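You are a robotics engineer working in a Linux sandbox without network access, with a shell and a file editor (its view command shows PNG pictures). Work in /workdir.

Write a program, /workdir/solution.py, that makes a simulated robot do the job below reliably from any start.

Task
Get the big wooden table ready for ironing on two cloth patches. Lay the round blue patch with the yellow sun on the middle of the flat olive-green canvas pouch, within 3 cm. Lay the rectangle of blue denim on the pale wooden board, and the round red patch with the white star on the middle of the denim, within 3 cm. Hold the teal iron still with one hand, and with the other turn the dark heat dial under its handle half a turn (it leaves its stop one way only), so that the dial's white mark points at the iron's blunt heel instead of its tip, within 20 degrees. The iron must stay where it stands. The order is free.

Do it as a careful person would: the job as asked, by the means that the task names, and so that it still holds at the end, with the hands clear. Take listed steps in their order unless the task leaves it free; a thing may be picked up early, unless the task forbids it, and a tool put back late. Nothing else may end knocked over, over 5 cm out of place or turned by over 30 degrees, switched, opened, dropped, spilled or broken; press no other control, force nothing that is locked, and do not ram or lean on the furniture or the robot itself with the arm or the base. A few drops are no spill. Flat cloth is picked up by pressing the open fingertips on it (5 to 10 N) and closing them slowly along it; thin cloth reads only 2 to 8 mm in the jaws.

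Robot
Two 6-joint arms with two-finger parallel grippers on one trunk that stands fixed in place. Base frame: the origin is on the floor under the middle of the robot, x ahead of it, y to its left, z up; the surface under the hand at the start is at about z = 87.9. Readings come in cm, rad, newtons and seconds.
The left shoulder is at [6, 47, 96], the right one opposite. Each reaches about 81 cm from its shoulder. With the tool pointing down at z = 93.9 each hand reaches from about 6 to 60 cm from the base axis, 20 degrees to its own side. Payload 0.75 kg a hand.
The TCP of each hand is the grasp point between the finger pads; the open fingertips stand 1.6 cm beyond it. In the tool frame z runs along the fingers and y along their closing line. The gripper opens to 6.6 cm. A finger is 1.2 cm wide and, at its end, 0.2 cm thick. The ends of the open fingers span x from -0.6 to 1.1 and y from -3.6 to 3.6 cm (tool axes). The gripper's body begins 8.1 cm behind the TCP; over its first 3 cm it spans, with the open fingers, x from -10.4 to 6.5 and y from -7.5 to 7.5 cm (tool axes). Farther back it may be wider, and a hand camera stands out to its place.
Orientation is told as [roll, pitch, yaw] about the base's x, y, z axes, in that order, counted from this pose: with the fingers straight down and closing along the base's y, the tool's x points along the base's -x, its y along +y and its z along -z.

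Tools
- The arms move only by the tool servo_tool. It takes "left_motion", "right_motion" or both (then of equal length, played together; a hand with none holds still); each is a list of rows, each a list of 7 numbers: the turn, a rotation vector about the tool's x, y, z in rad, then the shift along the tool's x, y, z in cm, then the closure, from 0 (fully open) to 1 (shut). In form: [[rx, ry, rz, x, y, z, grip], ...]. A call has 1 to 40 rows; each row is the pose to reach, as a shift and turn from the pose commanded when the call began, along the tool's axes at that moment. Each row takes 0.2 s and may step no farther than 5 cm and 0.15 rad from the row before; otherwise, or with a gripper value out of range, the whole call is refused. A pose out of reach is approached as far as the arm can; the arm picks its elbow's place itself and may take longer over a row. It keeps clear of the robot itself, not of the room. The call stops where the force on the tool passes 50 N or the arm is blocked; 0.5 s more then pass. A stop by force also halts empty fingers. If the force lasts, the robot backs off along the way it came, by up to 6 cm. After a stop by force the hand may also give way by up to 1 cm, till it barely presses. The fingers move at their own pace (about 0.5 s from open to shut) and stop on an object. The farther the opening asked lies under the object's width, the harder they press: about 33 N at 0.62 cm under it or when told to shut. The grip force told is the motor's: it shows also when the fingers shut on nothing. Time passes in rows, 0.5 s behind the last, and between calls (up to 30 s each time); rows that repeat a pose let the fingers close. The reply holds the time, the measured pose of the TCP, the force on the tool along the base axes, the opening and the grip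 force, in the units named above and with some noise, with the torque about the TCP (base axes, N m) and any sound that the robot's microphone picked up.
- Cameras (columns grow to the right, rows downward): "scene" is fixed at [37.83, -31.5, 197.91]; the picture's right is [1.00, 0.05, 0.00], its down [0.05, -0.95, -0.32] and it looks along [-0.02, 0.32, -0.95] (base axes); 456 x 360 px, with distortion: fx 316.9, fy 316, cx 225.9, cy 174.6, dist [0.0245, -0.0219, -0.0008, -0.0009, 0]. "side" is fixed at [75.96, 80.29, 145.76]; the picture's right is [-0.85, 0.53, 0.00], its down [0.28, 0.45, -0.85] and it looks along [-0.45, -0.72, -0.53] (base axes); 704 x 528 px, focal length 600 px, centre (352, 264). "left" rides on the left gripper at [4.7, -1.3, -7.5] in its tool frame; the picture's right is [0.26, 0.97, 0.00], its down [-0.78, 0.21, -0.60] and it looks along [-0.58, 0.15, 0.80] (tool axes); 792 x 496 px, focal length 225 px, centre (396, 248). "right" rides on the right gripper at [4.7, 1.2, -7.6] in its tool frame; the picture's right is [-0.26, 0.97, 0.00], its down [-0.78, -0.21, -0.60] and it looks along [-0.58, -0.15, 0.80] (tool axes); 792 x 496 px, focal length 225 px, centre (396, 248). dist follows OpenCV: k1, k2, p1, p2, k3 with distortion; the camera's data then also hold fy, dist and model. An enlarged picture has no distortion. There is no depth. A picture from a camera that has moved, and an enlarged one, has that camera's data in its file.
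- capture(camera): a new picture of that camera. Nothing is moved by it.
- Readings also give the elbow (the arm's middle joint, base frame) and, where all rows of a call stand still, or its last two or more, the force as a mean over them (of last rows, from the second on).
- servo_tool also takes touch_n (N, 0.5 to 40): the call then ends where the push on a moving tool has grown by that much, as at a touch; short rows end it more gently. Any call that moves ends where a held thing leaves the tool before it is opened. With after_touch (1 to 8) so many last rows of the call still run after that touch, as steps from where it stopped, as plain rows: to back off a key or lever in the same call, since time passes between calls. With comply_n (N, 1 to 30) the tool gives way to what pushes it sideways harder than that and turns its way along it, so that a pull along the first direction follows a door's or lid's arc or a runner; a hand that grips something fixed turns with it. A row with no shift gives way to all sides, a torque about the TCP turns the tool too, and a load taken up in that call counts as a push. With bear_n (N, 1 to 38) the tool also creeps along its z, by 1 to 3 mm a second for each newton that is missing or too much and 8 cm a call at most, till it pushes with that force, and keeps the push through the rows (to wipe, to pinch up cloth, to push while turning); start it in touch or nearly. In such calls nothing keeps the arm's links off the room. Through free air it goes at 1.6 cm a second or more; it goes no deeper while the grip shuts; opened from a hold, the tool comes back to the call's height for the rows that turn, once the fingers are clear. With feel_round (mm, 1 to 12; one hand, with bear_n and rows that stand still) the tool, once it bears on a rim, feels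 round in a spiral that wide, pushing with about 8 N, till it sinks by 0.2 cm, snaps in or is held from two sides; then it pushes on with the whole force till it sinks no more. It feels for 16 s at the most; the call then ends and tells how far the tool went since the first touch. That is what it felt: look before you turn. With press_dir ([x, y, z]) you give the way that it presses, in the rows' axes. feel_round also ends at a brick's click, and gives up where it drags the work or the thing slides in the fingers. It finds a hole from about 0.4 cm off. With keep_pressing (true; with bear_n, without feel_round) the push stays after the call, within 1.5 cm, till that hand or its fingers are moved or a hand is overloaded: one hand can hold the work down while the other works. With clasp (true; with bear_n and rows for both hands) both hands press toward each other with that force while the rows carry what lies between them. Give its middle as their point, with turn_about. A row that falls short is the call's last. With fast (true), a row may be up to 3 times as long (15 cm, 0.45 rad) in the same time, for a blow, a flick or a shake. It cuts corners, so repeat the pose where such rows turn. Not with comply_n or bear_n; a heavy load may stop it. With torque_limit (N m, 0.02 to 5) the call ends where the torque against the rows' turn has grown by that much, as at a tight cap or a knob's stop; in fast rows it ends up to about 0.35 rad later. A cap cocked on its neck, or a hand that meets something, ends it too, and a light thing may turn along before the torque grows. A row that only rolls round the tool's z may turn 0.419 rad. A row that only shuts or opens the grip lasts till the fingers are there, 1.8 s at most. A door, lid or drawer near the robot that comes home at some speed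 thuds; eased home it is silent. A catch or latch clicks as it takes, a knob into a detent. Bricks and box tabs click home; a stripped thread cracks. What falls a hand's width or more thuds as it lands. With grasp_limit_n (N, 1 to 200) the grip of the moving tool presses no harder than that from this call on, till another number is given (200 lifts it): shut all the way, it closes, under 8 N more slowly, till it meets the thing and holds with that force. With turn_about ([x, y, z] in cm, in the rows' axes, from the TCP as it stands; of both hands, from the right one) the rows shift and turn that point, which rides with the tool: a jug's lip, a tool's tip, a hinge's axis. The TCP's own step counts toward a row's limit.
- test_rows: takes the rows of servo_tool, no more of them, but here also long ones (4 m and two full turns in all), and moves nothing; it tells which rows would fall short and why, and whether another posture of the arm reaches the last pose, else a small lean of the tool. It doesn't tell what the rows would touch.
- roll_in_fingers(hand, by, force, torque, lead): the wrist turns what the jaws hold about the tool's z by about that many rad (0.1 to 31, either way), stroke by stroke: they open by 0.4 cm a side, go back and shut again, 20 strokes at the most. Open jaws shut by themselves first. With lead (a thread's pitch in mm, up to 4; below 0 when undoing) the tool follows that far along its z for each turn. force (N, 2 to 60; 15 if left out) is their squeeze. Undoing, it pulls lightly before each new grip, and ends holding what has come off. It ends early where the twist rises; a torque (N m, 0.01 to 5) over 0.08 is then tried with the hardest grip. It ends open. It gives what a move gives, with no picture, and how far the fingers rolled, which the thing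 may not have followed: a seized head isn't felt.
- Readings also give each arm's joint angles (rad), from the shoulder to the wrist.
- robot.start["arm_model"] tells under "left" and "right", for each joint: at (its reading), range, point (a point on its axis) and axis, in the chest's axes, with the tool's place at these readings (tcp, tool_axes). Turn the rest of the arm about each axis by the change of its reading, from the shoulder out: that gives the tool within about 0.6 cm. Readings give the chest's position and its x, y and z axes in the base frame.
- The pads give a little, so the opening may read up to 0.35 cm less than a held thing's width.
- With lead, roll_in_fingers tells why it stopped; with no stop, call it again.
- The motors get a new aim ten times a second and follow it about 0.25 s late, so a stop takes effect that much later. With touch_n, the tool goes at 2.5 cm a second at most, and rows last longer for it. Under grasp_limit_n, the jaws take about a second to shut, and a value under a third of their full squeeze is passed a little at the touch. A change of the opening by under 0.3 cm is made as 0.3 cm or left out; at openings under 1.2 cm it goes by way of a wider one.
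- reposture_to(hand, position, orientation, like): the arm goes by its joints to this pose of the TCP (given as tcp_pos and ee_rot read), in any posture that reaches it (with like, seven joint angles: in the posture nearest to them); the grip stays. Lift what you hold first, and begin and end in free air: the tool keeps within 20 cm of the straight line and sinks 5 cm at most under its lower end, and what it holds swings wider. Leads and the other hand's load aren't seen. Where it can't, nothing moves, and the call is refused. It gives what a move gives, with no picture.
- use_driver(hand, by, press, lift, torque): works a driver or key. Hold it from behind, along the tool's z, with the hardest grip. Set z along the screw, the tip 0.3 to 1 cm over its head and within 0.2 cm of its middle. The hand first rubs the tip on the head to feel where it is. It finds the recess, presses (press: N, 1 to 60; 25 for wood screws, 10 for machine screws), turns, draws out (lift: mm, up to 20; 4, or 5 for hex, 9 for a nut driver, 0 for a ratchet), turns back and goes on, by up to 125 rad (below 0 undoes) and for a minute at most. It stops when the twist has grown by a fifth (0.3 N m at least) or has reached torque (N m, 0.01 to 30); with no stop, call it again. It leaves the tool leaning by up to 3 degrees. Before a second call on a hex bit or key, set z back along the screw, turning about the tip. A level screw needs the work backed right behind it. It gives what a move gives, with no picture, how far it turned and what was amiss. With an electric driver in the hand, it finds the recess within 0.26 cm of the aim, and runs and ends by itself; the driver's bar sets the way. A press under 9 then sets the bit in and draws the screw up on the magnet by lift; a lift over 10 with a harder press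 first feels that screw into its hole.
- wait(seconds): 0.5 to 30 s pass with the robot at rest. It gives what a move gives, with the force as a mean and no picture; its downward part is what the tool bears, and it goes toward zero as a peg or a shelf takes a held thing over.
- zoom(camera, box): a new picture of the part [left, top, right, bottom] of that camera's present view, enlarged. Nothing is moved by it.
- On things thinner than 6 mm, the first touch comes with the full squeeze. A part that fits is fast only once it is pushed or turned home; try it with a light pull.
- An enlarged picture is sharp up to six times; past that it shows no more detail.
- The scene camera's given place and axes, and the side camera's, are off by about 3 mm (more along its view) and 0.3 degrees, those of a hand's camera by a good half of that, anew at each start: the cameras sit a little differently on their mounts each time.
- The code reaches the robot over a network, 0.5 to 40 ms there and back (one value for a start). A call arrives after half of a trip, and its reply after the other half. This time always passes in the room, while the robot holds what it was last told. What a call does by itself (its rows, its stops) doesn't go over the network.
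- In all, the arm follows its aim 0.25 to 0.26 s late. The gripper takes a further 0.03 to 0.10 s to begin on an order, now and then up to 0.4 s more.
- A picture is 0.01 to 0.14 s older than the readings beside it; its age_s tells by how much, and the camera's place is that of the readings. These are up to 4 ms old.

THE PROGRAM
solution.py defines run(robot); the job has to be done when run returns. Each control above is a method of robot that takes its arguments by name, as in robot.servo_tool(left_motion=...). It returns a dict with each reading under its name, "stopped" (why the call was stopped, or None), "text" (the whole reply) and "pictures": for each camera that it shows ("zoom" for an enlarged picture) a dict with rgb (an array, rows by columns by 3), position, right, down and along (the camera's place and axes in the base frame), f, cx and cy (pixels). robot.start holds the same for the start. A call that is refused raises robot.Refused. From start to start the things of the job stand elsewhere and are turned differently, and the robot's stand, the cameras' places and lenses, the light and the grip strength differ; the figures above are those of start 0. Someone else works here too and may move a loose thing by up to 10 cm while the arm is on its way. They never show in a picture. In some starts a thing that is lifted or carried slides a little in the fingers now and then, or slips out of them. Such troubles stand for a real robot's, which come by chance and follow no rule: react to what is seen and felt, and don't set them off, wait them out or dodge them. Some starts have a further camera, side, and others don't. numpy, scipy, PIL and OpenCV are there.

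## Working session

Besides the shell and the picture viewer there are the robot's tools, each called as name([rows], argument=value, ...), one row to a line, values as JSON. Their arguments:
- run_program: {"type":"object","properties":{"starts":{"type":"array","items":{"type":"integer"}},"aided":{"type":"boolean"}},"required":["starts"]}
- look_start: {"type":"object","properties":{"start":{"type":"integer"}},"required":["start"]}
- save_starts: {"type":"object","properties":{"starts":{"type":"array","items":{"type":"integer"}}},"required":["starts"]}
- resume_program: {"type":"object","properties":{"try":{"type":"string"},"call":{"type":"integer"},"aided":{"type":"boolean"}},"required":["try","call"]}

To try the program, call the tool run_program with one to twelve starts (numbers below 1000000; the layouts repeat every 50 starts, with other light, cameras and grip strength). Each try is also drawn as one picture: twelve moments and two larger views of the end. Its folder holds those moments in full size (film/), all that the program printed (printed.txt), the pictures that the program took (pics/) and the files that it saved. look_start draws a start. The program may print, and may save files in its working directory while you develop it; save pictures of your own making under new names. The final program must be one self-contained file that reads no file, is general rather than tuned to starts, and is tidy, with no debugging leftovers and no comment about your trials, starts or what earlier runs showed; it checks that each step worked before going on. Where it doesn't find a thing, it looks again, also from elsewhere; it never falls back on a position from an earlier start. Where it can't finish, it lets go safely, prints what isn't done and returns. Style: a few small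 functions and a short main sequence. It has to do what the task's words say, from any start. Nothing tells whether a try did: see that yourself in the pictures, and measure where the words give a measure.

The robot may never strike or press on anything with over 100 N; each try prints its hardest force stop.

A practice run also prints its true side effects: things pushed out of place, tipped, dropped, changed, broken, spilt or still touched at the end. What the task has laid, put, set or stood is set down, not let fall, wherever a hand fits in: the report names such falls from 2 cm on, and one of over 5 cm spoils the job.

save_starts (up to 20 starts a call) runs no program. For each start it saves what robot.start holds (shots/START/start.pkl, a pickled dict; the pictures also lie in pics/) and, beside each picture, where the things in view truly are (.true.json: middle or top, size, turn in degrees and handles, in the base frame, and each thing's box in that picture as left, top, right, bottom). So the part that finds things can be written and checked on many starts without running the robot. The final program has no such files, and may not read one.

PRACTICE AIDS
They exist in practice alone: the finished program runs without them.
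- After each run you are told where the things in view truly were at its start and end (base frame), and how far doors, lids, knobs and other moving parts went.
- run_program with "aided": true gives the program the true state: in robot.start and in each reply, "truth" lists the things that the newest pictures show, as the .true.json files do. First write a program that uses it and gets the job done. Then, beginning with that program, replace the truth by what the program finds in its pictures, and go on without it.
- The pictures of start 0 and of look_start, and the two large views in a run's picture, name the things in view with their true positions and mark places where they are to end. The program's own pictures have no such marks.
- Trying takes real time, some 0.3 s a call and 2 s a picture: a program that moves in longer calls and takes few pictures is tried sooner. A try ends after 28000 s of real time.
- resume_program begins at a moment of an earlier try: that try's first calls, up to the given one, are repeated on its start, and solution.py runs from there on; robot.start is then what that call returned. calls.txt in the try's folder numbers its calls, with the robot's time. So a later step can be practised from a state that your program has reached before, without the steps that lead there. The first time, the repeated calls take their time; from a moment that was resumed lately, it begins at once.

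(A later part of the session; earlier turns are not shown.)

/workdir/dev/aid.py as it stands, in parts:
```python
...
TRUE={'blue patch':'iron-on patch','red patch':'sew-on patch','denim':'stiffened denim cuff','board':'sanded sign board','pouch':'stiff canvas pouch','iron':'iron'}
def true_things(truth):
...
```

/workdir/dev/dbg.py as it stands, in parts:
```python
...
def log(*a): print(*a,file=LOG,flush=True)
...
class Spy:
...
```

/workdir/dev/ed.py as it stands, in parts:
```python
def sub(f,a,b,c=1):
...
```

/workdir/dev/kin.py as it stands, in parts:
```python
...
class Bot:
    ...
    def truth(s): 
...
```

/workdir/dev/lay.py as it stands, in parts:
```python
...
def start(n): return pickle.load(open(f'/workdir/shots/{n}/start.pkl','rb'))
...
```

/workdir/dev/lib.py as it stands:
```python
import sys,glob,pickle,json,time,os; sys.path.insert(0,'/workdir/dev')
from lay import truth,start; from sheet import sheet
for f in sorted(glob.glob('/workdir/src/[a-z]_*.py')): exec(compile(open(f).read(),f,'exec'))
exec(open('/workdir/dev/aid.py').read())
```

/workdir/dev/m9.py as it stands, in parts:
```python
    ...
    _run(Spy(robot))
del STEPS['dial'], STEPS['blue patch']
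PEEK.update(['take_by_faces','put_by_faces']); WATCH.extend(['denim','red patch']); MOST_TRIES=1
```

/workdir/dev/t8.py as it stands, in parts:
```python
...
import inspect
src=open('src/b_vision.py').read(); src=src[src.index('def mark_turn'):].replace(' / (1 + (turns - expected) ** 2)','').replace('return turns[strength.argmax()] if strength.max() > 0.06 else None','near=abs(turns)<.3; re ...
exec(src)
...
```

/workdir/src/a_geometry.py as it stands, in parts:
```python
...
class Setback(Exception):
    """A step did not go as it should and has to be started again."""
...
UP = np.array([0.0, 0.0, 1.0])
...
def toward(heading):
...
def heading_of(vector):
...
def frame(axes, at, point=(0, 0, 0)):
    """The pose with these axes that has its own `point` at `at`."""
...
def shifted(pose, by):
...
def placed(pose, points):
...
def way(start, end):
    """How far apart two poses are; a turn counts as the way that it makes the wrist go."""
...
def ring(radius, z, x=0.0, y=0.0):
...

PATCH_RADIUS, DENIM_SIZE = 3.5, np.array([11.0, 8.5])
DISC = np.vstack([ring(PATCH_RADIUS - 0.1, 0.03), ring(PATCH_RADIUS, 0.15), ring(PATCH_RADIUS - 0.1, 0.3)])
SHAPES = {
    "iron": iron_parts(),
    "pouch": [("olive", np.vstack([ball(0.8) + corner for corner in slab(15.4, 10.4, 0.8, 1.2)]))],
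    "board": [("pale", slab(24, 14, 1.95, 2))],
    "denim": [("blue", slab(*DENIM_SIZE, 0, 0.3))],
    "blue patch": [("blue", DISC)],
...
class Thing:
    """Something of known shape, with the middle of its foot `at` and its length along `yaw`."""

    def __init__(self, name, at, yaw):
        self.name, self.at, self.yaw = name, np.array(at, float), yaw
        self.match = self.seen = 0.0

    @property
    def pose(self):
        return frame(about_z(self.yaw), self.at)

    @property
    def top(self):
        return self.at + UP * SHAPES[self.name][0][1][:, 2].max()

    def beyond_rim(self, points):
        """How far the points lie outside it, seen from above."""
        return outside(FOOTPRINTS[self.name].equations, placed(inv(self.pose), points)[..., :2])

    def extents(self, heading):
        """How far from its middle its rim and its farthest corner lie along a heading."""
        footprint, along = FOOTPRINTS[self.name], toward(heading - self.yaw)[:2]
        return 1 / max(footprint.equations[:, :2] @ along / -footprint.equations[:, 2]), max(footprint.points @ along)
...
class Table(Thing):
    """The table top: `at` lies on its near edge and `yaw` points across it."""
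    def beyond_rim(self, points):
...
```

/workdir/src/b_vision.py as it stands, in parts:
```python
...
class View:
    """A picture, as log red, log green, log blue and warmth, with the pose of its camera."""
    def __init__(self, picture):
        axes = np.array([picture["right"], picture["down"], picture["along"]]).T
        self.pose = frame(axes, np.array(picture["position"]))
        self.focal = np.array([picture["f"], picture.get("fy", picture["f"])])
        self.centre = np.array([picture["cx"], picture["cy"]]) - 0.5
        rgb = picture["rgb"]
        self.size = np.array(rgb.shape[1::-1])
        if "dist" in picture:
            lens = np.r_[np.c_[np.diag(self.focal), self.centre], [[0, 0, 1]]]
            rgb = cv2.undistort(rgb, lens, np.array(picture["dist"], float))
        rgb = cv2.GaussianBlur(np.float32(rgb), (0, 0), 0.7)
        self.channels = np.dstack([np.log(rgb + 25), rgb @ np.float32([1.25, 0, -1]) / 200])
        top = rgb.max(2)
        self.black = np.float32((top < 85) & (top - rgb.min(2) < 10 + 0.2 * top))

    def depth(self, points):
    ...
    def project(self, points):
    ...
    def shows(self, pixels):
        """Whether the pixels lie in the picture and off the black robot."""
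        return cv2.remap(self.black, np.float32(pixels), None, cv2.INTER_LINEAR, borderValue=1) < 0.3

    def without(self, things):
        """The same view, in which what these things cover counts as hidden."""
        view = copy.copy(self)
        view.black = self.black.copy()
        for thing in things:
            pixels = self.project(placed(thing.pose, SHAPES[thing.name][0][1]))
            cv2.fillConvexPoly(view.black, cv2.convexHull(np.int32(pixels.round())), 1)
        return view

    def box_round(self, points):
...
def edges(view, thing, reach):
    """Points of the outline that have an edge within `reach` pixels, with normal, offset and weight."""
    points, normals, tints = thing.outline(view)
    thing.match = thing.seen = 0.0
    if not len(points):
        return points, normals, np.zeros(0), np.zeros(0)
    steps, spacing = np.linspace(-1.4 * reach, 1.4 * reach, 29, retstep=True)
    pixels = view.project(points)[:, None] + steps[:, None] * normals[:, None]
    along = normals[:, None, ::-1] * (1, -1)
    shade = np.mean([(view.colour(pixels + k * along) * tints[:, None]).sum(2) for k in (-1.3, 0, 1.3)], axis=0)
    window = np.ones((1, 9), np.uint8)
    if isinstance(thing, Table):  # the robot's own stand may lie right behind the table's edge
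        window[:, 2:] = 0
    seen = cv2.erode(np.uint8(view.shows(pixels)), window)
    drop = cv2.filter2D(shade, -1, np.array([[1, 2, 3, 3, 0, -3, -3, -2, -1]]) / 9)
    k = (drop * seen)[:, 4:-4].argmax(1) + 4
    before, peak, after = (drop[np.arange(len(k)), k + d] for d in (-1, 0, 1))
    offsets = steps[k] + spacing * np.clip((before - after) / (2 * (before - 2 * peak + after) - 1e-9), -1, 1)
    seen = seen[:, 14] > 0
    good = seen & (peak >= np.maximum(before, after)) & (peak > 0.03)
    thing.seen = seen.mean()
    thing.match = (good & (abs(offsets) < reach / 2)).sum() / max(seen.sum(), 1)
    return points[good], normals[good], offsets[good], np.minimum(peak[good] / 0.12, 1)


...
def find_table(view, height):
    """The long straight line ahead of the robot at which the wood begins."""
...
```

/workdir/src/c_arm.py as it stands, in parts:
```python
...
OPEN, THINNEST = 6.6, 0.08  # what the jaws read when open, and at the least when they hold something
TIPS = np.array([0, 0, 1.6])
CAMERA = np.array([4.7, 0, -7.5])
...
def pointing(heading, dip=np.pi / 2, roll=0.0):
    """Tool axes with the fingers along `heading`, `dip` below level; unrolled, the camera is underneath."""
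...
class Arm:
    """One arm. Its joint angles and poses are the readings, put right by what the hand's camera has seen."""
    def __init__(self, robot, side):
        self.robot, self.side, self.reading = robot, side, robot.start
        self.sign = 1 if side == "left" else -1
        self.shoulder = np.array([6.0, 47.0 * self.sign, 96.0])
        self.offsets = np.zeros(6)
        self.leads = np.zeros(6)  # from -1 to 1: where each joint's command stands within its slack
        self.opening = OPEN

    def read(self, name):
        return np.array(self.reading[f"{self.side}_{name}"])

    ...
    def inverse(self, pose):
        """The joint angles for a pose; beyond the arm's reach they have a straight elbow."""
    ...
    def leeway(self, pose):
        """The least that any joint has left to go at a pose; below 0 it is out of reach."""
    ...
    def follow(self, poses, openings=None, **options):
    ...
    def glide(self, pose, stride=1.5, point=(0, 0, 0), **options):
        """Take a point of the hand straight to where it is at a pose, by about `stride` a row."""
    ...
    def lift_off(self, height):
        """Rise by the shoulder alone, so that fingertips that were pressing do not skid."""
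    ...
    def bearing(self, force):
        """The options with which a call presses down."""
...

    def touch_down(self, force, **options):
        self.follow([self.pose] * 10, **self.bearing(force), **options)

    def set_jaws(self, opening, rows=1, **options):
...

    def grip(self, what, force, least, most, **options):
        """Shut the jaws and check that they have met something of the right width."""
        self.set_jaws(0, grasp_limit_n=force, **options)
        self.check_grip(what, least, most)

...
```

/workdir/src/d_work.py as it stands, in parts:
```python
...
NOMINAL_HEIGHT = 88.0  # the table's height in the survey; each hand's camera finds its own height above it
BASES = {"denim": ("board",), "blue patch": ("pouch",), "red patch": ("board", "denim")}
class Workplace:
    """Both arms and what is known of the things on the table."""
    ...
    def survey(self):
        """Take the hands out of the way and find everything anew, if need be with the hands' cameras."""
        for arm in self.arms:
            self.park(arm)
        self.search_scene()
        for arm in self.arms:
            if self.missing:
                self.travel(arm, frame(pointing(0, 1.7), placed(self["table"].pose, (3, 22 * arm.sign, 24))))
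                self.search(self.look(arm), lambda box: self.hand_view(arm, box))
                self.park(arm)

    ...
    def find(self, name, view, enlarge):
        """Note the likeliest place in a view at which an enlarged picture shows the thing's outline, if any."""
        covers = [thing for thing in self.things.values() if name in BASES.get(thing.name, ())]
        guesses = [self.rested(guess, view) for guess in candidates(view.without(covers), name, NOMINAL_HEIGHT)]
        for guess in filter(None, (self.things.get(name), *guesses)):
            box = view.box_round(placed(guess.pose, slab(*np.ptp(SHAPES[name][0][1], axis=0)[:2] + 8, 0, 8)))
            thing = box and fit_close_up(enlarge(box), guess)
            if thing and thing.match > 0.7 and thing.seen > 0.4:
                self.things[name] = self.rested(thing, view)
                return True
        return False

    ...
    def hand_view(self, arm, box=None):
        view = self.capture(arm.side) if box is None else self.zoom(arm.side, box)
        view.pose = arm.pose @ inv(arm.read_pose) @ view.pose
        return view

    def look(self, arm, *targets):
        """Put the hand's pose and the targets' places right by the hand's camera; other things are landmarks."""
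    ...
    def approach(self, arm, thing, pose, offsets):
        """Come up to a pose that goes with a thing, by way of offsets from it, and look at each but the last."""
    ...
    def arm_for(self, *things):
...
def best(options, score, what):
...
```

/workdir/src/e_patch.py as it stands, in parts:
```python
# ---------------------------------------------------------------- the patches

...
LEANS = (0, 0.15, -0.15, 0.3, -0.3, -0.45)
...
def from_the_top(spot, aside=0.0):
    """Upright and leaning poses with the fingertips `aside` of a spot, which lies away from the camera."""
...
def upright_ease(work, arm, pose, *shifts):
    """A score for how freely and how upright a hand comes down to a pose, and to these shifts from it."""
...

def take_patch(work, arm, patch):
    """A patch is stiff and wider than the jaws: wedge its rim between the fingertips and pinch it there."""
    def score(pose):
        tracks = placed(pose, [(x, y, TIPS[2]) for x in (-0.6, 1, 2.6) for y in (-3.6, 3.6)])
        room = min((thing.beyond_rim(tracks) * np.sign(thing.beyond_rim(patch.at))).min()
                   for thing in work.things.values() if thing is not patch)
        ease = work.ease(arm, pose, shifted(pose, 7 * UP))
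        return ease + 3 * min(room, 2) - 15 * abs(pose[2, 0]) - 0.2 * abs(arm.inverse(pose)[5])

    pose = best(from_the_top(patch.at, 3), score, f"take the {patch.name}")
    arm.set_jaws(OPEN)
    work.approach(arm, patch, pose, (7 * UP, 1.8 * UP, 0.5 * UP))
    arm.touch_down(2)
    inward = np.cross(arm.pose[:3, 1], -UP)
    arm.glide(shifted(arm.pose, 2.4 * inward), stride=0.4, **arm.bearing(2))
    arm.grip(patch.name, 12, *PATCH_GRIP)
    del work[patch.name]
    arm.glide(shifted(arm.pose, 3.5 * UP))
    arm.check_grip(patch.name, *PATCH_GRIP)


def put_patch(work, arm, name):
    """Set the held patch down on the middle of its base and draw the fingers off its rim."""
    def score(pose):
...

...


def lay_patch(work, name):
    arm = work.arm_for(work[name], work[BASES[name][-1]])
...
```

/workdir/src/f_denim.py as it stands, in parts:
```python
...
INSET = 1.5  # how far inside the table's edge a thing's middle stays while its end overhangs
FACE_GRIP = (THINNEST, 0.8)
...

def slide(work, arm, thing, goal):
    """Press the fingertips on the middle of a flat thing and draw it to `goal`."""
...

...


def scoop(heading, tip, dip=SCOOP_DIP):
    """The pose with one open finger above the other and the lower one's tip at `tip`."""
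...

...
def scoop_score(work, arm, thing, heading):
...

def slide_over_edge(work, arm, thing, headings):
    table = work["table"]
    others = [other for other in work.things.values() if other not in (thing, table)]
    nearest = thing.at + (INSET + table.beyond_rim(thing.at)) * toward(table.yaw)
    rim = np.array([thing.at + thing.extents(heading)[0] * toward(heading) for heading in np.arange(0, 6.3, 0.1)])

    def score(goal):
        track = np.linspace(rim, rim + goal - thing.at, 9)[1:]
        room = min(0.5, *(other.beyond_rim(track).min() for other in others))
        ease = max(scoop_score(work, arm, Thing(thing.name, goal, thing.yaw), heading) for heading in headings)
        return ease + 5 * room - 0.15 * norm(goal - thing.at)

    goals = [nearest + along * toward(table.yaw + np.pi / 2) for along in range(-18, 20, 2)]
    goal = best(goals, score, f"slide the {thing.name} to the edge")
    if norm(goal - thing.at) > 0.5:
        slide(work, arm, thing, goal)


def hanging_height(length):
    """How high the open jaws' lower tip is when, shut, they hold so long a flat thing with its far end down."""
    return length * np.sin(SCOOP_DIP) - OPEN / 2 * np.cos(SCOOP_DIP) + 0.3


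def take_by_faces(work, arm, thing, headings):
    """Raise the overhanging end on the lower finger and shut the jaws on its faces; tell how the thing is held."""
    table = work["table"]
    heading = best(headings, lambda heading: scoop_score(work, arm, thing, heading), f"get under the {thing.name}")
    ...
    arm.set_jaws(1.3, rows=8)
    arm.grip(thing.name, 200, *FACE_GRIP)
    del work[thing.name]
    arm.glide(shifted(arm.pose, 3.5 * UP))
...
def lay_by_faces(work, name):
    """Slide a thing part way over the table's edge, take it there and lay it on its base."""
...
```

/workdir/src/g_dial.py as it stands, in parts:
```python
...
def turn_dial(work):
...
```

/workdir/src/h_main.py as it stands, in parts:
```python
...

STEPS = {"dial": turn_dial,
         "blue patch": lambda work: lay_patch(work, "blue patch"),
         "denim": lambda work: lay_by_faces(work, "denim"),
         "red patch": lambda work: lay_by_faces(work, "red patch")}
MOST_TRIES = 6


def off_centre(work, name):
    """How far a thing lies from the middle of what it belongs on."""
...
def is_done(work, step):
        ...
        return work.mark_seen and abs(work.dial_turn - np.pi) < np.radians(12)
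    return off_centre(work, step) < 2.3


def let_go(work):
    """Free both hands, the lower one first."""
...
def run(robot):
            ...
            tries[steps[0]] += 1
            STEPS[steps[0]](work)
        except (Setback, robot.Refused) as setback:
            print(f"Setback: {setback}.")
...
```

```bash
cd /workdir && sed -i 's/^PATCH_RADIUS, DENIM_SIZE = 3.5,/PATCH_RADIUS, DENIM_SIZE = 3.6,/' src/a_geometry.py && cat > src/f_nudge.py <<'E'
# ---------------------------------------------------------------- putting right what lies off the middle

def nudge(work, thing, goal):
    """Hold the fingertips just clear of the base behind a thing's rim, and open them to push it toward `goal`."""
    arm = work.arm_for(thing)
    heading, stroke = heading_of(goal - thing.at), min(norm((goal - thing.at)[:2]), 2.4)
    spot = thing.at + (stroke - thing.extents(heading)[0] - OPEN / 2 - 0.2) * toward(heading) + 0.12 * UP
    poses = [frame(pointing(heading + side * np.pi / 2, np.pi / 2 - lean), spot + 0.6 * abs(lean) * UP, TIPS)
             for side in (1, -1) for lean in LEANS]
    pose = best(poses, lambda pose: upright_ease(work, arm, pose), f"nudge the {thing.name}")
    arm.set_jaws(OPEN - 2 * stroke - 1.4)
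    work.approach(arm, thing, pose, (7 * UP, 2 * UP, 0.7 * UP, 0 * UP))
    for _ in range(8):
        rest = (pose - arm.pose)[2, 3]
        if abs(rest) < 0.05:
            break
        arm.glide(shifted(arm.pose, rest * UP))
    arm.set_jaws(OPEN, rows=10)
    arm.lift_off(6)


E
cat > dev/m10.py <<'E'
# nudge experiment
_lo=Arm.lift_off; Z=[0]
def lo(a,h): Z[0]=placed(a.pose,TIPS)[2]; _lo(a,h)
Arm.lift_off=lo
def run(robot):
    robot=Spy(robot); work=Workplace(robot); let_go(work); work.survey()
    def tr(): return {k:np.array(TR[TRUE[k]]['centre'][:2]) for k in ('red patch','denim','board','blue patch','pouch')}
    def rep(s,a):
        work.survey(); b=tr(); B=BASES[name][-1]
        print(name,s,'z %.2f off %.1f -> %.1f (seen %.1f)'%(Z[0]-work[B].top[2],norm(a[name]-a[B]),norm(b[name]-b[B]),off_centre(work,name)),*[f'{k[:3]} {(b[k]-a[k]).round(1)}' for k in a if norm(b[k]-a[k])>.15])
    for name in BASES:
        if name=='denim' and off_centre(work,'red patch')<3: continue
        if off_centre(work,name)>3: continue
        for h in (0.5,4):
          try:
            for _ in range(2):
                if off_centre(work,name)>3: break
                a=tr(); nudge(work,work[name],work[BASES[name][-1]].at+3.8*toward(h)); rep('out',a)
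            a=tr(); nudge(work,work[name],work[BASES[name][-1]].at); rep('NUDGE',a)
          except Setback as e: print(name,e); let_go(work); work.survey()
E
dev/mk m10
```

```text
1217 solution.py
```

resume_program(try="038_start0", call=127, aided=true)

```text
start 0: the program ran to its end; ended at 452 s after 174 calls; force stops 0; side effects: none; picture: runs/043_start0/film.png
truly, at the start (base frame, cm): iron-on patch middle [38.1, 28.9, 88.1], turned -131.0 degrees; stiff canvas pouch middle [48.2, 42.4, 88.9], turned -15.0 degrees; stiffened denim cuff middle [27.9, -36.7, 88.1], turned 171.0 degrees; sanded sign board middle [45.9, -24.2, 88.9], turned -96.0 degrees; sew-on patch middle [33.8, -7.6, 88.1], turned 72.0 degrees; iron middle [44.6, 13.6, 95.5], turned 172.0 degrees; iron heat dial middle [43.1, 13.8, 95.8], turned to 0.0 degrees (shut 0.0, open 270.0); yarn core middle [57.6, -47.5, 90.4], turned -96.0 degrees; thread cone middle [58.9, -54.7, 93.7], turned -146.0 degrees; yarn core middle [58.2, -41.5, 90.4], turned -96.0 degrees; yarn core middle [58.8, -35.6, 90.4], turned -96.0 degrees; thread cone middle [64.5, 10.1, 93.7], turned 108.0 degrees
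truly, at the end (base frame, cm): iron-on patch middle [38.1, 28.9, 88.1], turned -131.0 degrees; stiff canvas pouch middle [48.2, 42.4, 88.9], turned -15.0 degrees; stiffened denim cuff middle [47.9, -26.6, 90.1], turned -152.0 degrees; sanded sign board middle [45.8, -24.3, 88.9], turned -96.0 degrees; sew-on patch middle [48.1, -26.7, 90.4], turned 11.0 degrees; iron middle [44.6, 13.6, 95.5], turned 172.0 degrees; iron heat dial middle [43.1, 13.8, 95.8], turned to 0.0 degrees (shut 0.0, open 270.0); thread cone middle [58.9, -54.7, 93.7], turned -146.0 degrees
truly, parts that move: iron heat dial turns from 0 (shut) to 270 (open) degrees: 0 at the start, 0 to 0 on the way, 0 at the end; yarn winder crank turns from 0 (shut) to 360 (open) degrees: 0 at the start, 0 to 0 on the way, 0 at the end; arbor press ram slides from 0 (shut) to 61 (open) mm: -0 at the start, -0 to -0 on the way, -0 at the end
red patch out z -0.06 off 0.5 -> 0.3 (seen 0.4) red [3.3 1. ] den [3.  0.9]
red patch out z 0.25 off 0.3 -> 1.0 (seen 0.8) red [2.5 1. ] den [1.5 0.6]
red patch there is no room or reach to nudge the red patch
red patch out z -0.17 off 1.0 -> 1.2 (seen 1.1) red [-1.9 -1.8] den [-2.1 -1.9]
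red patch out z 0.09 off 1.2 -> 0.2 (seen 0.2) red [-1.9 -2. ] den [-1.1 -1.2]
red patch the red patch is not where it was
```

resume_program(try="026_start0", call=212, aided=true)

```text
start 0: the program ran to its end; ended at 814 s after 232 calls; force stops 0; side effects: none; picture: runs/044_start0/film.png
truly, at the start (base frame, cm): iron-on patch middle [38.1, 28.9, 88.1], turned -131.0 degrees; stiff canvas pouch middle [48.2, 42.4, 88.9], turned -15.0 degrees; stiffened denim cuff middle [27.9, -36.7, 88.1], turned 171.0 degrees; sanded sign board middle [45.9, -24.2, 88.9], turned -96.0 degrees; sew-on patch middle [33.8, -7.6, 88.1], turned 72.0 degrees; iron middle [44.6, 13.6, 95.5], turned 172.0 degrees; iron heat dial middle [43.1, 13.8, 95.8], turned to 0.0 degrees (shut 0.0, open 270.0); yarn core middle [57.6, -47.5, 90.4], turned -96.0 degrees; thread cone middle [58.9, -54.7, 93.7], turned -146.0 degrees; yarn core middle [58.2, -41.5, 90.4], turned -96.0 degrees; yarn core middle [58.8, -35.6, 90.4], turned -96.0 degrees; thread cone middle [64.5, 10.1, 93.7], turned 108.0 degrees
truly, at the end (base frame, cm): iron-on patch middle [47.9, 41.9, 90.1], turned -124.0 degrees; stiff canvas pouch middle [48.2, 42.4, 88.9], turned -15.0 degrees; stiffened denim cuff middle [49.0, -22.5, 90.1], turned -162.0 degrees; sanded sign board middle [45.9, -24.2, 88.9], turned -96.0 degrees; sew-on patch middle [33.8, -7.6, 88.1], turned 72.0 degrees; iron middle [44.7, 13.8, 95.5], turned 171.0 degrees; iron heat dial middle [43.2, 14.0, 95.8], turned to 179.8 degrees (shut 0.0, open 270.0); thread cone middle [58.9, -54.7, 93.7], turned -146.0 degrees
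truly, parts that move: iron heat dial turns from 0 (shut) to 270 (open) degrees: 0 at the start, 0 to 179.8 on the way, 179.8 at the end; yarn winder crank turns from 0 (shut) to 360 (open) degrees: 0 at the start, 0 to 0 on the way, 0 at the end
denim out z 0.11 off 0.3 -> 2.7 (seen 2.7) den [2.5 1.4]
denim out z 0.17 off 2.7 -> 4.1 (seen 4.0) den [1.4 0.4]
denim NUDGE z 0.52 off 4.1 -> 4.1 (seen 4.0)
denim NUDGE z 0.45 off 4.1 -> 3.5 (seen 3.5) den [-0.5 -0.2]
blue patch out z 0.07 off 0.1 -> 2.4 (seen 2.4) blu [2.1 0.9]
blue patch out z 0.10 off 2.4 -> 3.6 (seen 3.6) blu [1.1 0.5]
blue patch NUDGE z 0.10 off 3.6 -> 1.6 (seen 1.6) blu [-1.9 -0.8]
blue patch out z 0.20 off 1.6 -> 0.9 (seen 0.8) blu [-1.7 -1.5]
blue patch out z 0.08 off 0.9 -> 3.2 (seen 3.1) blu [-1.9 -1.5]
blue patch NUDGE z 0.08 off 3.2 -> 0.6 (seen 0.5) blu [1.9 1.8]
```

```bash
cd /workdir && grep -v "fit " runs/044_start0/log.txt | grep -v park | awk '/lift_off/{c++} c==2' | sed -e 's/  */ /g' | cut -c1-150 | tail -34;  dev/lg 043_start0 | grep look | tail -4
```

```text
42 471.2 r play<lift_off<lo 5 [ 0.2 -0.3 -7.5 0. ] [42.17, -24.2, 97.38] F [6.1, 3.3, -4.6] gap 6.55 0.0 
 err [-0. -0.1 -0.3] [ 0 2 5 -2 -3 0]
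 err [-0.5 -0.7 -0.3] [-85 10 1 62 2 -65]
52 485.6 r play<follow<set_jaws 1 [ 0. -0. 0. 0.9] [21.44, -65.12, 115.69] F [3.4, -1.8, -3.9] gap 0.37 0.0 
53 494.5 r play<travel<approach 40 [-3.7 40.8 10.9 0.9] [54.71, -40.91, 106.51] F [-4.8, -1.8, 0.8] gap 0.37 0.1 
54 499.4 r play<travel<approach 22 [-20.2 7.7 8.6 0.9] [54.61, -19.63, 96.98] F [0.4, 0.3, 2.7] gap 0.37 0.2 
 err [ 0.4 -0.2 -1.6] [ 4 38 -19 -33 7 0]
 look 25 [-0.1 0.1 0. ] [-0. -0.4 0.6] denim m0.86 s0.84 at [ 49.5 -22.5] 107 d0.1 true [49.5, -22.3, 90.1] yaw -163.0 tilt 0 |tab 0.6 0.4 |iro 0.6 0.
56 501.5 r play<follow<glide 5 [-0.1 0.3 1.5 0.9] [54.15, -19.42, 93.43] F [27.4, 16.2, 2.7] gap 0.37 0.2 
 err [-0.3 0.2 -0.1] [ 5 2 -1 2 9 0]
57 502.4 r play<follow<glide 2 [ 0.4 -0.2 -0.1 0.9] [54.46, -19.72, 93.49] F [22.0, 13.4, 1.8] gap 0.37 0.0 
 err [-0. -0.1 -0.1] [-1 -6 13 0 -9 1]
 look 26 [ 0.1 -0.1 -0. ] [ 0. 0.3 -0.5] denim m0.92 s0.68 at [ 49.6 -22.5] 107 d0.1 true [49.5, -22.3, 90.1] yaw -163.0 tilt 0 |tab 0.5 0.3 |iro 0.5 
59 504.2 r play<follow<glide 3 [-0.2 0. 1.2 0.9] [54.5, -19.91, 92.45] F [26.3, 13.6, 2.4] gap 0.37 0.1 
 err [ 0.1 -0.2 0.2] [-2 -3 1 -4 1 1]
60 505.2 r play<follow<glide 2 [-0.5 0.1 2.3 0.9] [54.29, -19.5, 91.99] F [-15.0, -8.2, -0.4] gap 0.37 0.1 
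 err [-0.1 0.1 -0.3] [ 0 5 1 7 0 -2]
61 506.2 r play<follow<glide 2 [ 0.4 -0.3 -2.8 0.9] [54.61, -19.58, 92.67] F [1.1, -0.8, -6.5] gap 0.37 0.1 
 err [0.2 0. 0.4] [ 0 -5 -3 -6 -5 -2]
 look 27 [ 0. 0. -0.2] [0. 0.1 0.2] denim m0.96 s0.51 at [ 49.6 -22.5] 107 d0.0 true [49.5, -22.3, 90.1] yaw -163.0 tilt 0 |tab 0.5 0.3 |iro 0.6 0.1 |
63 507.9 r play<follow<glide 3 [-0.3 0.8 3.7 0.9] [54.15, -19.58, 91.42] F [2.3, 1.8, 6.4] gap 0.37 0.1 
 err [-0.3 -0. -0.3] [ 0 -3 16 3 -3 0]
64 508.8 r play<follow<glide 2 [ 0.2 -0.5 -0.8 0.9] [54.52, -19.45, 91.86] F [-22.4, -13.1, -3.8] gap 0.37 0.1 
 err [0.1 0.1 0.1] [ 0 10 -21 1 13 0]
65 509.8 r play<follow<glide 2 [-0. 0.1 0.4 0.9] [54.6, -19.58, 91.6] F [6.0, 3.6, 4.5] gap 0.37 0.1 
 err [ 0. -0.1 -0.2] [ 0 0 6 -7 -5 0]
66 510.7 r play<follow<glide 2 [ 0. -0.1 -0.8 0.9] [54.57, -19.59, 91.79] F [-18.6, -11.3, -4.4] gap 0.37 0.0 
 err [-0. -0. 0.] [0 0 0 0 2 0]
67 513.4 r play<follow<set_jaws 10 [ 0. -0. 0. 0.] [54.67, -19.55, 92.19] F [-2.9, -1.5, 1.9] gap 6.55 0.1 
 look 71 [-0.2 0.1 0.2] [-0.6 -0.1 0. ] red patch m0.94 s0.75 at [ 48. -26.6] -3 d0.2 true [48.1,-26.7,90.4] yaw 11.0 |boa 0.8 0.5 |den 0.9 1.0
 look 72 [-0.1 -0.1 -0.1] [ 0.2 -0.1 -0.1] red patch m0.48 s0.73 at [ 48. -26.5] -4 d0.1 true [48.1,-26.7,90.4] yaw 11.0 |boa 0.9 0.3 |den 0.8 0.7
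 look 73 [ 0.1 -0.2 -0.1] [ 0.4 0.2 -0. ] red patch m0.39 s0.87 at [ 48. -26.5] -4 d0.0 true [48.1,-26.7,90.4] yaw 11.0 |boa 0.8 0.3 |den 0.8 0.8
 look 74 [ 0. -0. -0.] [0. 0. 0.] red patch m0.39 s0.87 at [ 48.1 -26.6] -4 d0.0 true [48.1,-26.7,90.4] yaw 11.0 |boa 0.8 0.3 |den 0.8 0.8
```

```bash
cd /workdir && grep -c "fell short" runs/0[234]*/log.txt | grep -v ":0"; r=$(grep -c "fell short" runs/026*/log.txt | grep -v ":0" | head -1 | cut -d: -f1); n=$(grep -n "fell short" $r | head -1 | cut -d: -f1); sed -n "$((n-14)),$((n+6))p" $r | sed -e 's/  */ /g' | cut -c1-170
```

```text
runs/026_start3/log.txt:21
 fit 139 | blue patch m0.32 s0.63 at [ 70.17 -62.02 88. ] 1 true [59.3, 34.6, 89.2] yaw 36.0 tilt 0 
 fit 140 | blue patch m0.33 s0.65 at [76.48 18.92 88. ] -1 true [59.3, 34.6, 89.2] yaw 36.0 tilt 0 
 fit 141 | red patch m0.40 s1.00 at [76.2 2.75 88. ] -1 true [36.5, -16.0, -0.8] yaw -141.0 tilt 180 
 fit 142 | red patch m0.50 s0.90 at [75.31 -5.89 88. ] 2 true [36.5, -16.0, -0.8] yaw -141.0 tilt 180 
 fit 143 | red patch m0.42 s0.56 at [39. -5.8 88. ] -2 true [36.5, -16.0, -0.8] yaw -141.0 tilt 180 
365 677.2 l play<travel<search_by_hand 40 [ 3. -38.9 1.8 0. ] [47.22, 33.79, 113.97] F [-19.7, 7.0, -12.9] gap 6.6 0.1 
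366 681.1 l play<travel<search_by_hand 17 [ 3.7 -12.3 4.5 0. ] [44.64, 21.25, 109.96] F [-18.4, 12.8, -12.7] gap 6.6 0.0 
 err [-0. 0. -1.1] [ -4 -35 108 17 -54 0]
 look 144 [-0. -0. 0.] [-0.2 0.2 -0.2] table m0.95 s0.58 at [39.1 -0. ] -6 d0.0 true - |iro 0.6 0.5 |pou 1.0 0.7 |boa 0.3 0.2 |red 0.0 0.5 |blu 1.0 0.9
 fit 145 | blue patch m0.91 s0.52 at [59.17 35.66 90. ] -0 true [59.3, 34.6, 89.2] yaw 36.0 tilt 0 
 fit 146 | red patch m0.37 s1.00 at [73.2 33.89 88. ] 0 true [36.5, -16.0, -0.8] yaw -141.0 tilt 180 
 fit 147 | red patch m0.41 s1.00 at [73.99 42.4 88. ] -0 true [36.5, -16.0, -0.8] yaw -141.0 tilt 180 
 fit 148 | red patch m0.35 s1.00 at [80.31 33.22 88. ] -1 true [36.5, -16.0, -0.8] yaw -141.0 tilt 180 
372 683.3 l play<travel<park 40 [18. 40.6 -3.1 0. ] [44.63, 21.25, 109.96] F [-20.7, 12.1, -13.0] gap 6.6 0.0 
SETBACK the left arm was stopped: it fell short
373 692.2 l play<travel<park 40 [17.1 40.9 -2.7 0. ] [29.34, 62.28, 116.29] F [11.3, 7.1, 11.1] gap 6.6 0.0 
374 695.5 l play<travel<park 14 [4.3 5.5 0.9 0. ] [22.47, 64.13, 115.19] F [7.9, 7.1, 10.1] gap 6.6 0.0 
 err [ 0.4 0.3 -0.6] [ 8 22 2 -16 -4 11]
 fit 149 | table m0.76 s1.00 at [39.14 -0.01 88. ] -6 true -
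 fit 150 | iron m0.81 s0.92 at [53.55 4.17 88. ] 216 true [53.4, 3.4, 94.6] yaw -144.0 tilt 0 
 fit 151 | pouch m0.85 s1.00 at [59.17 35.63 88. ] 89 true [59.3, 35.0, 88.1] yaw -91.0 tilt 0 
```

```bash
cd /workdir && r=runs/026_start3/log.txt; grep -B1 "fell short" $r | grep -v -e SETB -e "^--" | sed -e 's/  */ /g' | cut -c1-130 | sed -n 1,8p;  n=$(grep -n "fell short" $r | sed -n 3p | cut -d: -f1); sed -n "$((n-12)),$((n))p" $r | sed -e 's/  */ /g' | cut -c1-150; cat > dev/t15.py <<'E'
from lib import *
class R: start=start(0)
a=Arm(R,'left')
for x in (24.5,30,35,39,42):
  for yaw in (-.1,.1):
    t=Table('table',(x,0,88),yaw); p=frame(pointing(0,1.7),placed(t.pose,(3,22,24))); print(x,a.leeway(p).round(2),a.inverse(p).round(2))
E
python3 dev/t15.py
```

```text
372 683.3 l play<travel<park 40 [18. 40.6 -3.1 0. ] [44.63, 21.25, 109.96] F [-20.7, 12.1, -13.0] gap 6.6 0.0 
464 837.1 l play<travel<park 40 [18.3 40.8 -3.2 0. ] [44.66, 20.91, 109.85] F [-16.5, 10.8, -9.8] gap 6.6 0.0 
538 944.1 l play<travel<search_by_hand 19 [ 4.5 -14. 5.2 0. ] [46.92, 30.55, 113.2] F [-21.4, 8.4, -14.3] gap 6.6 0.0 
557 969.6 l play<travel<search_by_hand 19 [ 4.5 -14. 5.1 0. ] [46.63, 28.35, 112.3] F [-24.0, 11.1, -15.4] gap 6.6 0.0 
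576 995.8 l play<travel<search_by_hand 19 [ 4.6 -14.1 5.2 0. ] [46.6, 29.13, 112.81] F [-24.8, 10.7, -16.8] gap 6.6 0.1 
595 1021.9 l play<travel<search_by_hand 19 [ 4.5 -14. 5.1 0. ] [46.11, 26.37, 111.79] F [-23.4, 11.7, -14.9] gap 6.6 0.1 
614 1048.2 l play<travel<search_by_hand 19 [ 4.5 -14. 5.1 0. ] [45.96, 26.35, 111.76] F [-14.3, 7.4, -7.0] gap 6.6 0.1 
633 1073.7 l play<travel<search_by_hand 19 [ 4.5 -14. 5.1 0. ] [46.83, 29.47, 112.78] F [-18.9, 8.8, -11.8] gap 6.6 0.0 
 fit 253 | board m0.05 s0.77 at [ 75.33 -17.61 88. ] 89 true [37.6, -17.9, 88.1] yaw -97.0 tilt 0 
 fit 254 | denim m0.27 s0.72 at [77.56 65.58 88. ] 78 true [40.4, -17.0, 89.2] yaw -117.0 tilt 0 
 fit 255 | denim m0.39 s0.73 at [77.12 16.07 88. ] 84 true [40.4, -17.0, 89.2] yaw -117.0 tilt 0 
 fit 256 | denim m0.55 s0.95 at [45.44 0.78 88. ] 121 true [40.4, -17.0, 89.2] yaw -117.0 tilt 0 
 fit 257 | blue patch m0.31 s0.88 at [58.29 34.33 90. ] 1 true [59.3, 34.6, 89.2] yaw 36.0 tilt 0 
 fit 258 | blue patch m0.27 s0.60 at [ 70.17 -62.04 88. ] -0 true [59.3, 34.6, 89.2] yaw 36.0 tilt 0 
 fit 259 | blue patch m0.34 s0.66 at [76.47 18.92 88. ] -2 true [59.3, 34.6, 89.2] yaw 36.0 tilt 0 
 fit 260 | red patch m0.40 s1.00 at [76.2 2.75 88. ] -1 true [36.5, -16.0, -0.8] yaw -141.0 tilt 180 
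 fit 261 | red patch m0.53 s0.91 at [75.29 -5.89 88. ] -1 true [36.5, -16.0, -0.8] yaw -141.0 tilt 180 
 fit 262 | red patch m0.40 s1.00 at [79.37 33.02 88. ] -0 true [36.5, -16.0, -0.8] yaw -141.0 tilt 180 
537 942.6 l play<travel<search_by_hand 40 [ 1.6 -37.7 1.1 0. ] [47.22, 35.74, 114.75] F [-6.4, 2.8, -3.5] gap 6.6 0.0 
538 944.1 l play<travel<search_by_hand 19 [ 4.5 -14. 5.2 0. ] [46.92, 30.55, 113.2] F [-21.4, 8.4, -14.3] gap 6.6 0.0 
SETBACK the left arm was stopped: it fell short
24.5 0.28 [-0.77  0.04  1.33 -0.09  1.87 -0.79]
24.5 0.31 [-0.85 -0.08  1.47 -0.1   1.84 -0.87]
30 0.23 [-0.67  0.19  1.12 -0.09  1.92 -0.7 ]
30 0.28 [-0.74  0.05  1.31 -0.09  1.87 -0.76]
35 0.13 [-0.6   0.37  0.86 -0.08  2.02 -0.64]
35 0.22 [-0.65  0.2   1.12 -0.08  1.93 -0.68]
39 -0.02 [-0.56  0.59  0.5  -0.08  2.17 -0.6 ]
39 0.15 [-0.6   0.34  0.91 -0.08  2.   -0.63]
42 -0.3 [-0.53  0.76  0.2  -0.09  2.3  -0.58]
42 0.07 [-0.56  0.47  0.7  -0.08  2.08 -0.6 ]
```

```bash
cd /workdir && python3 - <<'E'
import sys; sys.path.insert(0,'dev')
from ed import sub
sub('src/b_vision.py','''    def without(self, things):
        """The same view, in which what these things cover counts as hidden."""
        view = copy.copy(self)
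        view.black = self.black.copy()
        for thing in things:
            pixels = self.project(placed(thing.pose, SHAPES[thing.name][0][1]))
            cv2.fillConvexPoly(view.black, cv2.convexHull(np.int32(pixels.round())), 1)
        return view
''','''    def without(self, bodies):
        """The same view, in which what these convex bodies cover counts as hidden."""
        view = copy.copy(self)
        view.hidden = self.hidden.copy()
        for corners in bodies:
            cv2.fillConvexPoly(view.hidden, cv2.convexHull(np.int32(self.project(corners).round())), 1)
        return view
''')
sub('src/b_vision.py','self.black = np.float32((top < 85) & (top - rgb.min(2) < 10 + 0.2 * top))','self.hidden = np.float32((top < 85) & (top - rgb.min(2) < 10 + 0.2 * top))  # by the black robot')
sub('src/b_vision.py','''in the picture and off the black robot."""
        return cv2.remap(self.black''','''in the picture and are not hidden."""
        return cv2.remap(self.hidden''')
sub('src/b_vision.py','''    thing.match = (good & (abs(offsets) < reach / 2)).sum()''','''    near = abs(offsets) < np.maximum(reach / 2, 0.13 * view.focal[0] / view.depth(points))
    thing.match = (good & near).sum()''')
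sub('src/a_geometry.py','''    @property
    def top(self):
        return self.at + UP * SHAPES[self.name][0][1][:, 2].max()
''','''    @property
    def corners(self):
        return placed(self.pose, SHAPES[self.name][0][1])

    @property
    def top(self):
        return np.r_[self.at[:2], self.corners[:, 2].max()]
''')
sub('src/d_work.py','covers = [thing for thing','covers = [thing.corners for thing')
sub('src/d_work.py','placed(self["table"].pose, (3, 22 * arm.sign, 24))','arm.shoulder + (25, -24 * arm.sign, 16)')
sub('src/d_work.py','''        view.pose = arm.pose @ inv(arm.read_pose) @ view.pose
        return view
''','''        view.pose = arm.pose @ inv(arm.read_pose) @ view.pose
        return view.without(placed(arm.pose, load) for load in arm.loads if arm.opening == 0)
''')
sub('src/c_arm.py','''        self.opening = OPEN

''','''        self.opening = OPEN
        self.loads = ()  # the room that what it has last gripped takes, as corners in the tool's axes

''')
sub('src/c_arm.py','''    def grip(self, what, force, least, most, **options):
        """Shut the jaws and check that they have met something of the right width."""
        self.set_jaws(0, grasp_limit_n=force, **options)
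''','''    def grip(self, what, force, least, most, *loads):
        """Shut the jaws and check that they have met something of the right width."""
        self.loads = loads
        self.set_jaws(0, grasp_limit_n=force)
''')
sub('src/c_arm.py','''    def touch_down(self, force, **options):
        self.follow([self.pose] * 10, **self.bearing(force), **options)''','''    def touch_down(self, force):
        self.follow([self.pose] * 10, **self.bearing(force))''')
sub('src/e_patch.py','''        ease = work.ease(arm, pose, shifted(pose, 7 * UP))
        return ease + 3 * min(room, 2) - 15 * abs(pose[2, 0]) - 0.2 * abs(arm.inverse(pose)[5])
''','''        pushed_off = max(work["table"].beyond_rim(patch.at + 7 * pose[:3, 0]), 0)
        return upright_ease(work, arm, pose) + 3 * min(room, 2) - pushed_off
''')
sub('src/e_patch.py','- the patches','- taking the blue patch by its rim')
sub('src/e_patch.py','"""A patch is stiff','"""The patch is stiff')
s=open('src/e_patch.py').read().replace('take_patch','take_by_rim').replace('put_patch','put_by_rim').replace('lay_patch','lay_by_rim'); open('src/e_patch.py','w').write(s)
s=open('src/f_denim.py').read()
a=s.index('def slide(work'); b=s.index('def scoop(')
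s=s[:a]+'''def slide(work, arm, thing, stops):
    """Press the fingertips on the middle of a flat thing and draw it to each of the stops."""
    def score(pose):
        shifts = [stop - thing.at for stop in stops]
        camera_beyond_edge = max(work["table"].beyond_rim(placed(pose, CAMERA) + shifts[-1]), -2.5)
        return upright_ease(work, arm, pose, *shifts) - camera_beyond_edge

    poses = from_the_top(thing.top + 0.5 * toward(work["table"].yaw))
    force = 4 if thing.at[2] < NOMINAL_HEIGHT + 1 else 1  # more would drag along what it lies on
    arm.set_jaws(1.5)
    work.approach(arm, thing, best(poses, score, f"slide the {thing.name}"), (7 * UP, 2 * UP, 0.5 * UP))
    arm.touch_down(force)
    for stop in stops:
        for _ in range(4):
            work.look(arm, thing)
            before, rest = arm.pose, stop - thing.at
            if norm(rest) < 0.4:
                break
            arm.glide(shifted(before, rest), stride=0.8, **arm.bearing(force))
            thing.at = thing.at + (arm.pose - before)[:3, 3] * (1, 1, 0)
    arm.lift_off(6)
    work.look(arm, thing)


'''+s[b:]
a=s.index('def slide_over_edge'); b=s.index('def hanging_height')
s=s[:a]+'''def slide_over_edge(work, arm, thing, headings):
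    """Slide a thing to a place on the table's edge where it can be taken, round whatever lies in the way."""
    def room(stops):
        track = np.vstack([np.linspace(start, end, 9)[1:] for start, end in zip((thing.at, *stops), stops)])
        return min(0.5, *(other.beyond_rim(track[:, None] + rim).min() for other in others))

    def score(option):
        ease, stops = option
        length = norm(np.diff((thing.at, *stops), axis=0), axis=1).sum()
        return ease + 5 * free - 0.15 * length - len(stops) if (free := room(stops)) > least_room else -np.inf

    table = work["table"]
    others = [other for other in work.things.values() if other not in (thing, table)]
    rim = np.array([thing.extents(heading)[0] * toward(heading) for heading in np.arange(0, 6.3, 0.1)])
    least_room = min(room([thing.at]), 0) - 0.5
    nearest, side = thing.at + (INSET + table.beyond_rim(thing.at)) * toward(table.yaw), toward(table.yaw + np.pi / 2)
    options = []
    for goal in nearest + np.outer(range(-22, 24, 2), side):
        ease = max(scoop_score(work, arm, Thing(thing.name, goal, thing.yaw), heading) for heading in headings)
        options += [(ease, [goal])] + [(ease, [thing.at + aside * side, goal]) for aside in range(-22, 24, 4)]
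    _, stops = best(options, score, f"slide the {thing.name} to the edge")
    if norm(stops[-1] - thing.at) > 0.5:
        slide(work, arm, thing, stops)


'''+s[b:]
open('src/f_denim.py','w').write(s)
sub('src/f_denim.py','''    arm.grip(thing.name, 200, *FACE_GRIP)
''','''    face = ring(corner + 0.4, 0, y=TIPS[2] + ahead)[:, [0, 2, 1]]
    arm.grip(thing.name, 200, *FACE_GRIP, np.r_[face, face + face[:, 2:] * (0, 0.2, 0)])
''')
sub('src/h_main.py','''STEPS = {"dial": turn_dial,
         "blue patch": lambda work: lay_patch(work, "blue patch"),
         "denim": lambda work: lay_by_faces(work, "denim"),
         "red patch": lambda work: lay_by_faces(work, "red patch")}
MOST_TRIES = 6
''','''STEPS = ["dial", "blue patch", "denim", "red patch"]
MOST_TRIES = 8
''')
sub('src/h_main.py','''    return off_centre(work, step) < 2.3
''','''    return off_centre(work, step) < 2.4


def lay(work, name):
    """Bring a thing to the middle of its base, in the way that suits it and where it lies."""
    thing, *bases = (work[part] for part in (name, *BASES[name]))
    if bases[0].beyond_rim(bases[-1].at) > -2:
        raise Setback(f"the {bases[-1].name} is not on the {bases[0].name}")
    if bases[-1].beyond_rim(thing.at) < 2:
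        nudge(work, thing, bases[-1].at)
    elif name == "blue patch":
        lay_by_rim(work, name)
    else:
        lay_by_faces(work, name)
''')
sub('src/h_main.py','''            STEPS[steps[0]](work)
''','''            if steps[0] == "dial":
                turn_dial(work)
            else:
                lay(work, steps[0])
''')
sub('dev/m9.py',"del STEPS['dial'], STEPS['blue patch']","del STEPS[:2]")
E
cat > src/f_nudge.py <<'E'
# ---------------------------------------------------------------- putting right what lies off the middle

def nudge(work, thing, goal):
    """Hold the fingertips just clear of the base behind a thing's rim, and open them to push it toward `goal`."""
    arm = work.arm_for(thing)
    heading, stroke = heading_of(goal - thing.at), min(norm((goal - thing.at)[:2]), 2.4)
    spot = thing.at + (stroke - thing.extents(heading)[0] - OPEN / 2 - 0.2) * toward(heading)
    poses = [frame(pointing(heading + side * np.pi / 2, np.pi / 2 - lean), spot + (0.1 + 0.6 * abs(lean)) * UP, TIPS)
             for side in (1, -1) for lean in LEANS]
    pose = best(poses, lambda pose: upright_ease(work, arm, pose), f"nudge the {thing.name}")
    arm.set_jaws(OPEN - 2 * stroke - 1.4)
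    work.approach(arm, thing, pose, (7 * UP, 1.5 * UP, 0.7 * UP))
    for _ in range(12):
        rest = (pose - arm.pose)[2, 3]
        if rest > -0.05:
            break
        arm.follow([shifted(arm.pose, max(rest, -0.2) * UP)] * 8)
    arm.set_jaws(OPEN, rows=10)
    arm.lift_off(6)


E
cat > dev/t16.py <<'E'
# plan every laying step offline on true places
from lib import *
class Stop(Exception): pass
def fake(s):
    class R: start=start(s)
    w=Workplace.__new__(Workplace); w.arms=[Arm(R,'left'),Arm(R,'right')]; w.missing=[]
    T=true_things(truth(s))
    for t in T.values(): t.at[2]=88
    w.things={'table':find_table(View(R.start['pictures']['scene']),88.),**T}; return w
import lib
def sl(w,a,t,stops): raise Stop([np.round(s-t.at)[:2].tolist() for s in stops])
lib.slide=sl
if __name__=='__main__':
  for s in range(30):
    w=fake(s); o=[]; t0=time.time()
    for n in ('denim','red patch'):
        a=w.arm_for(w[n],w['board'])
        try: slide_over_edge(w,a,w[n],w['table'].yaw+np.arange(-.8,.81,.1)); o.append('none')
        except (Stop,Setback) as e: o.append(a.side[0]+str(e))
        w['denim'].at=w['board'].top
    r=[]
    for n,b in (('denim','board'),('red patch','denim'),('blue patch','pouch')):
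        k=0
        for h in np.arange(0,6.2,.785):
            w[n].at=w[b].top-3.5*toward(h); a=w.arm_for(w[n]); a.set_jaws=lambda *x:(_ for _ in ()).throw(Stop())
            try: nudge(w,w[n],w[b].at)
            except Stop: k+=1
            except Setback: pass
        w[n].at=w[b].top; r.append(k)
    print(s,*o,r,round(time.time()-t0,1))
E
python3 dev/t16.py
```

```text
0 r[[-2.0, 6.0]] r[[-6.0, 1.0]] [8, 8, 8] 1.7
1 r[[-6.0, 10.0]] r[[-7.0, 0.0]] [8, 8, 7] 1.7
2 r[[-8.0, -0.0]] r[[-3.0, -0.0]] [6, 6, 7] 1.8
3 r[[-5.0, 1.0]] r[[-6.0, 1.0]] [6, 6, 6] 1.8
4 r[[-4.0, 4.0]] r[[-9.0, -0.0]] [8, 8, 8] 1.8
5 r[[-3.0, -2.0]] r[[-3.0, -0.0]] [5, 6, 8] 1.9
6 r[[-5.0, -0.0]] r[[-4.0, -0.0]] [6, 6, 8] 1.8
7 r[[-4.0, 0.0]] r[[-6.0, 0.0]] [6, 7, 7] 1.7
8 r[[-3.0, 2.0]] r[[-4.0, -0.0]] [5, 5, 8] 1.8
9 r[[-12.0, 14.0]] r[[-4.0, -0.0]] [6, 6, 7] 1.6
10 r[[-3.0, 0.0]] r[[-5.0, 1.0]] [7, 8, 6] 1.8
11 r[[-4.0, 0.0]] r[[-2.0, 0.0]] [5, 6, 8] 1.8
12 r[[-3.0, -0.0]] r[[-5.0, -0.0]] [6, 6, 8] 1.8
13 r[[-13.0, 3.0]] r[[-7.0, 1.0]] [8, 8, 7] 1.6
14 r[[-2.0, 0.0]] r[[-3.0, 0.0]] [6, 7, 8] 1.8
15 r[[-8.0, 0.0]] r[[-8.0, 0.0]] [6, 7, 6] 1.8
16 r[[-4.0, -0.0]] r[[-10.0, -0.0]] [6, 6, 6] 1.8
17 r[[-4.0, 0.0]] r[[-3.0, 0.0]] [7, 8, 7] 1.9
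18 r[[-4.0, 0.0]] r[[-5.0, 0.0]] [6, 6, 8] 1.8
19 r[[-5.0, 0.0]] r[[-2.0, 0.0]] [6, 7, 8] 1.9
20 r[[-5.0, -0.0]] r[[-7.0, -0.0]] [7, 7, 8] 1.8
21 r[[-4.0, -0.0]] r[[-2.0, -0.0]] [6, 6, 8] 1.9
22 r[[-4.0, -0.0]] r[[-3.0, -0.0]] [6, 6, 8] 1.9
23 r[[-10.0, 8.0]] r[[-8.0, -0.0]] [6, 8, 8] 1.7
24 r[[-6.0, -0.0]] r[[-11.0, -0.0]] [5, 6, 7] 1.8
25 r[[-9.0, 0.0]] r[[-4.0, 0.0]] [6, 6, 8] 1.8
26 r[[-3.0, 0.0]] r[[-6.0, 0.0]] [7, 7, 8] 1.9
27 r[[-4.0, -0.0]] r[[-15.0, -2.0]] [7, 7, 8] 1.9
28 r[[-3.0, 0.0]] r[[-3.0, 0.0]] [8, 8, 6] 1.9
29 r[[-7.0, 10.0]] r[[-20.0, -1.0]] [6, 6, 8] 1.9
```

```bash
cd /workdir && cat > src/f_nudge.py <<'E'
# ---------------------------------------------------------------- putting right what lies off the middle

def nudge(work, thing, goal):
    """Hold the fingertips just clear of the base behind a thing's rim, and open them to push it toward `goal`."""
    def behind(askew, side, lean):
        heading = heading_of(goal - thing.at) + askew
        spot = thing.at + (push - thing.extents(heading)[0] - OPEN / 2 - 0.2) * toward(heading)
        return frame(pointing(heading + side * np.pi / 2, np.pi / 2 - lean), spot + (0.1 + 0.6 * abs(lean)) * UP, TIPS)

    arm = work.arm_for(thing)
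    push = min(norm((goal - thing.at)[:2]), 2.4)
    options = list(itertools.product(np.linspace(-0.75, 0.75, 7), (1, -1), LEANS))
    pose = behind(*best(options, lambda option: upright_ease(work, arm, behind(*option)) - 15 * option[0] ** 2,
                        f"nudge the {thing.name}"))
    arm.set_jaws(OPEN - 2 * push - 1.4)
    work.approach(arm, thing, pose, (7 * UP, 1.5 * UP, 0.7 * UP))
    for _ in range(12):
        rest = (pose - arm.pose)[2, 3]
        if rest > -0.05:
            break
        arm.follow([shifted(arm.pose, max(rest, -0.2) * UP)] * 8)
    arm.set_jaws(OPEN, rows=10)
    arm.lift_off(6)


E
python3 dev/t16.py | sed 's/.*\] \(\[[0-9], [0-9], [0-9]\]\).*/\1/' | tr '\n' ' '; dev/mk m6; cat > dev/sm <<'E'
#!/bin/bash
# sm RUNNO: surveys and setbacks of each try
for r in /workdir/runs/$1_*; do echo "== $(basename $r)"; awk '/SURVEY|SETBACK/{print last, $0} /^[0-9]/{last=$1}' $r/log.txt | sed -e 's/ patch//g' -e 's/SURVEY //' | cut -c1-150; done
E
chmod +x dev/sm
```

```text
[8, 8, 8] [8, 8, 8] [8, 8, 8] [8, 8, 8] [8, 8, 8] [7, 7, 8] [7, 8, 8] [8, 8, 8] [7, 7, 8] [8, 8, 8] [8, 8, 8] [7, 7, 8] [8, 8, 8] [8, 8, 8] [8, 8, 8] [8, 8, 7] [8, 8, 8] [8, 8, 8] [8, 8, 8] [8, 8, 8] [8, 8, 8] [8, 8, 8] [8, 8, 8] [8, 8, 8] [6, 6, 8] [8, 8, 8] [8, 8, 8] [8, 8, 8] [8, 8, 8] [7, 8, 8] 1244 solution.py
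```

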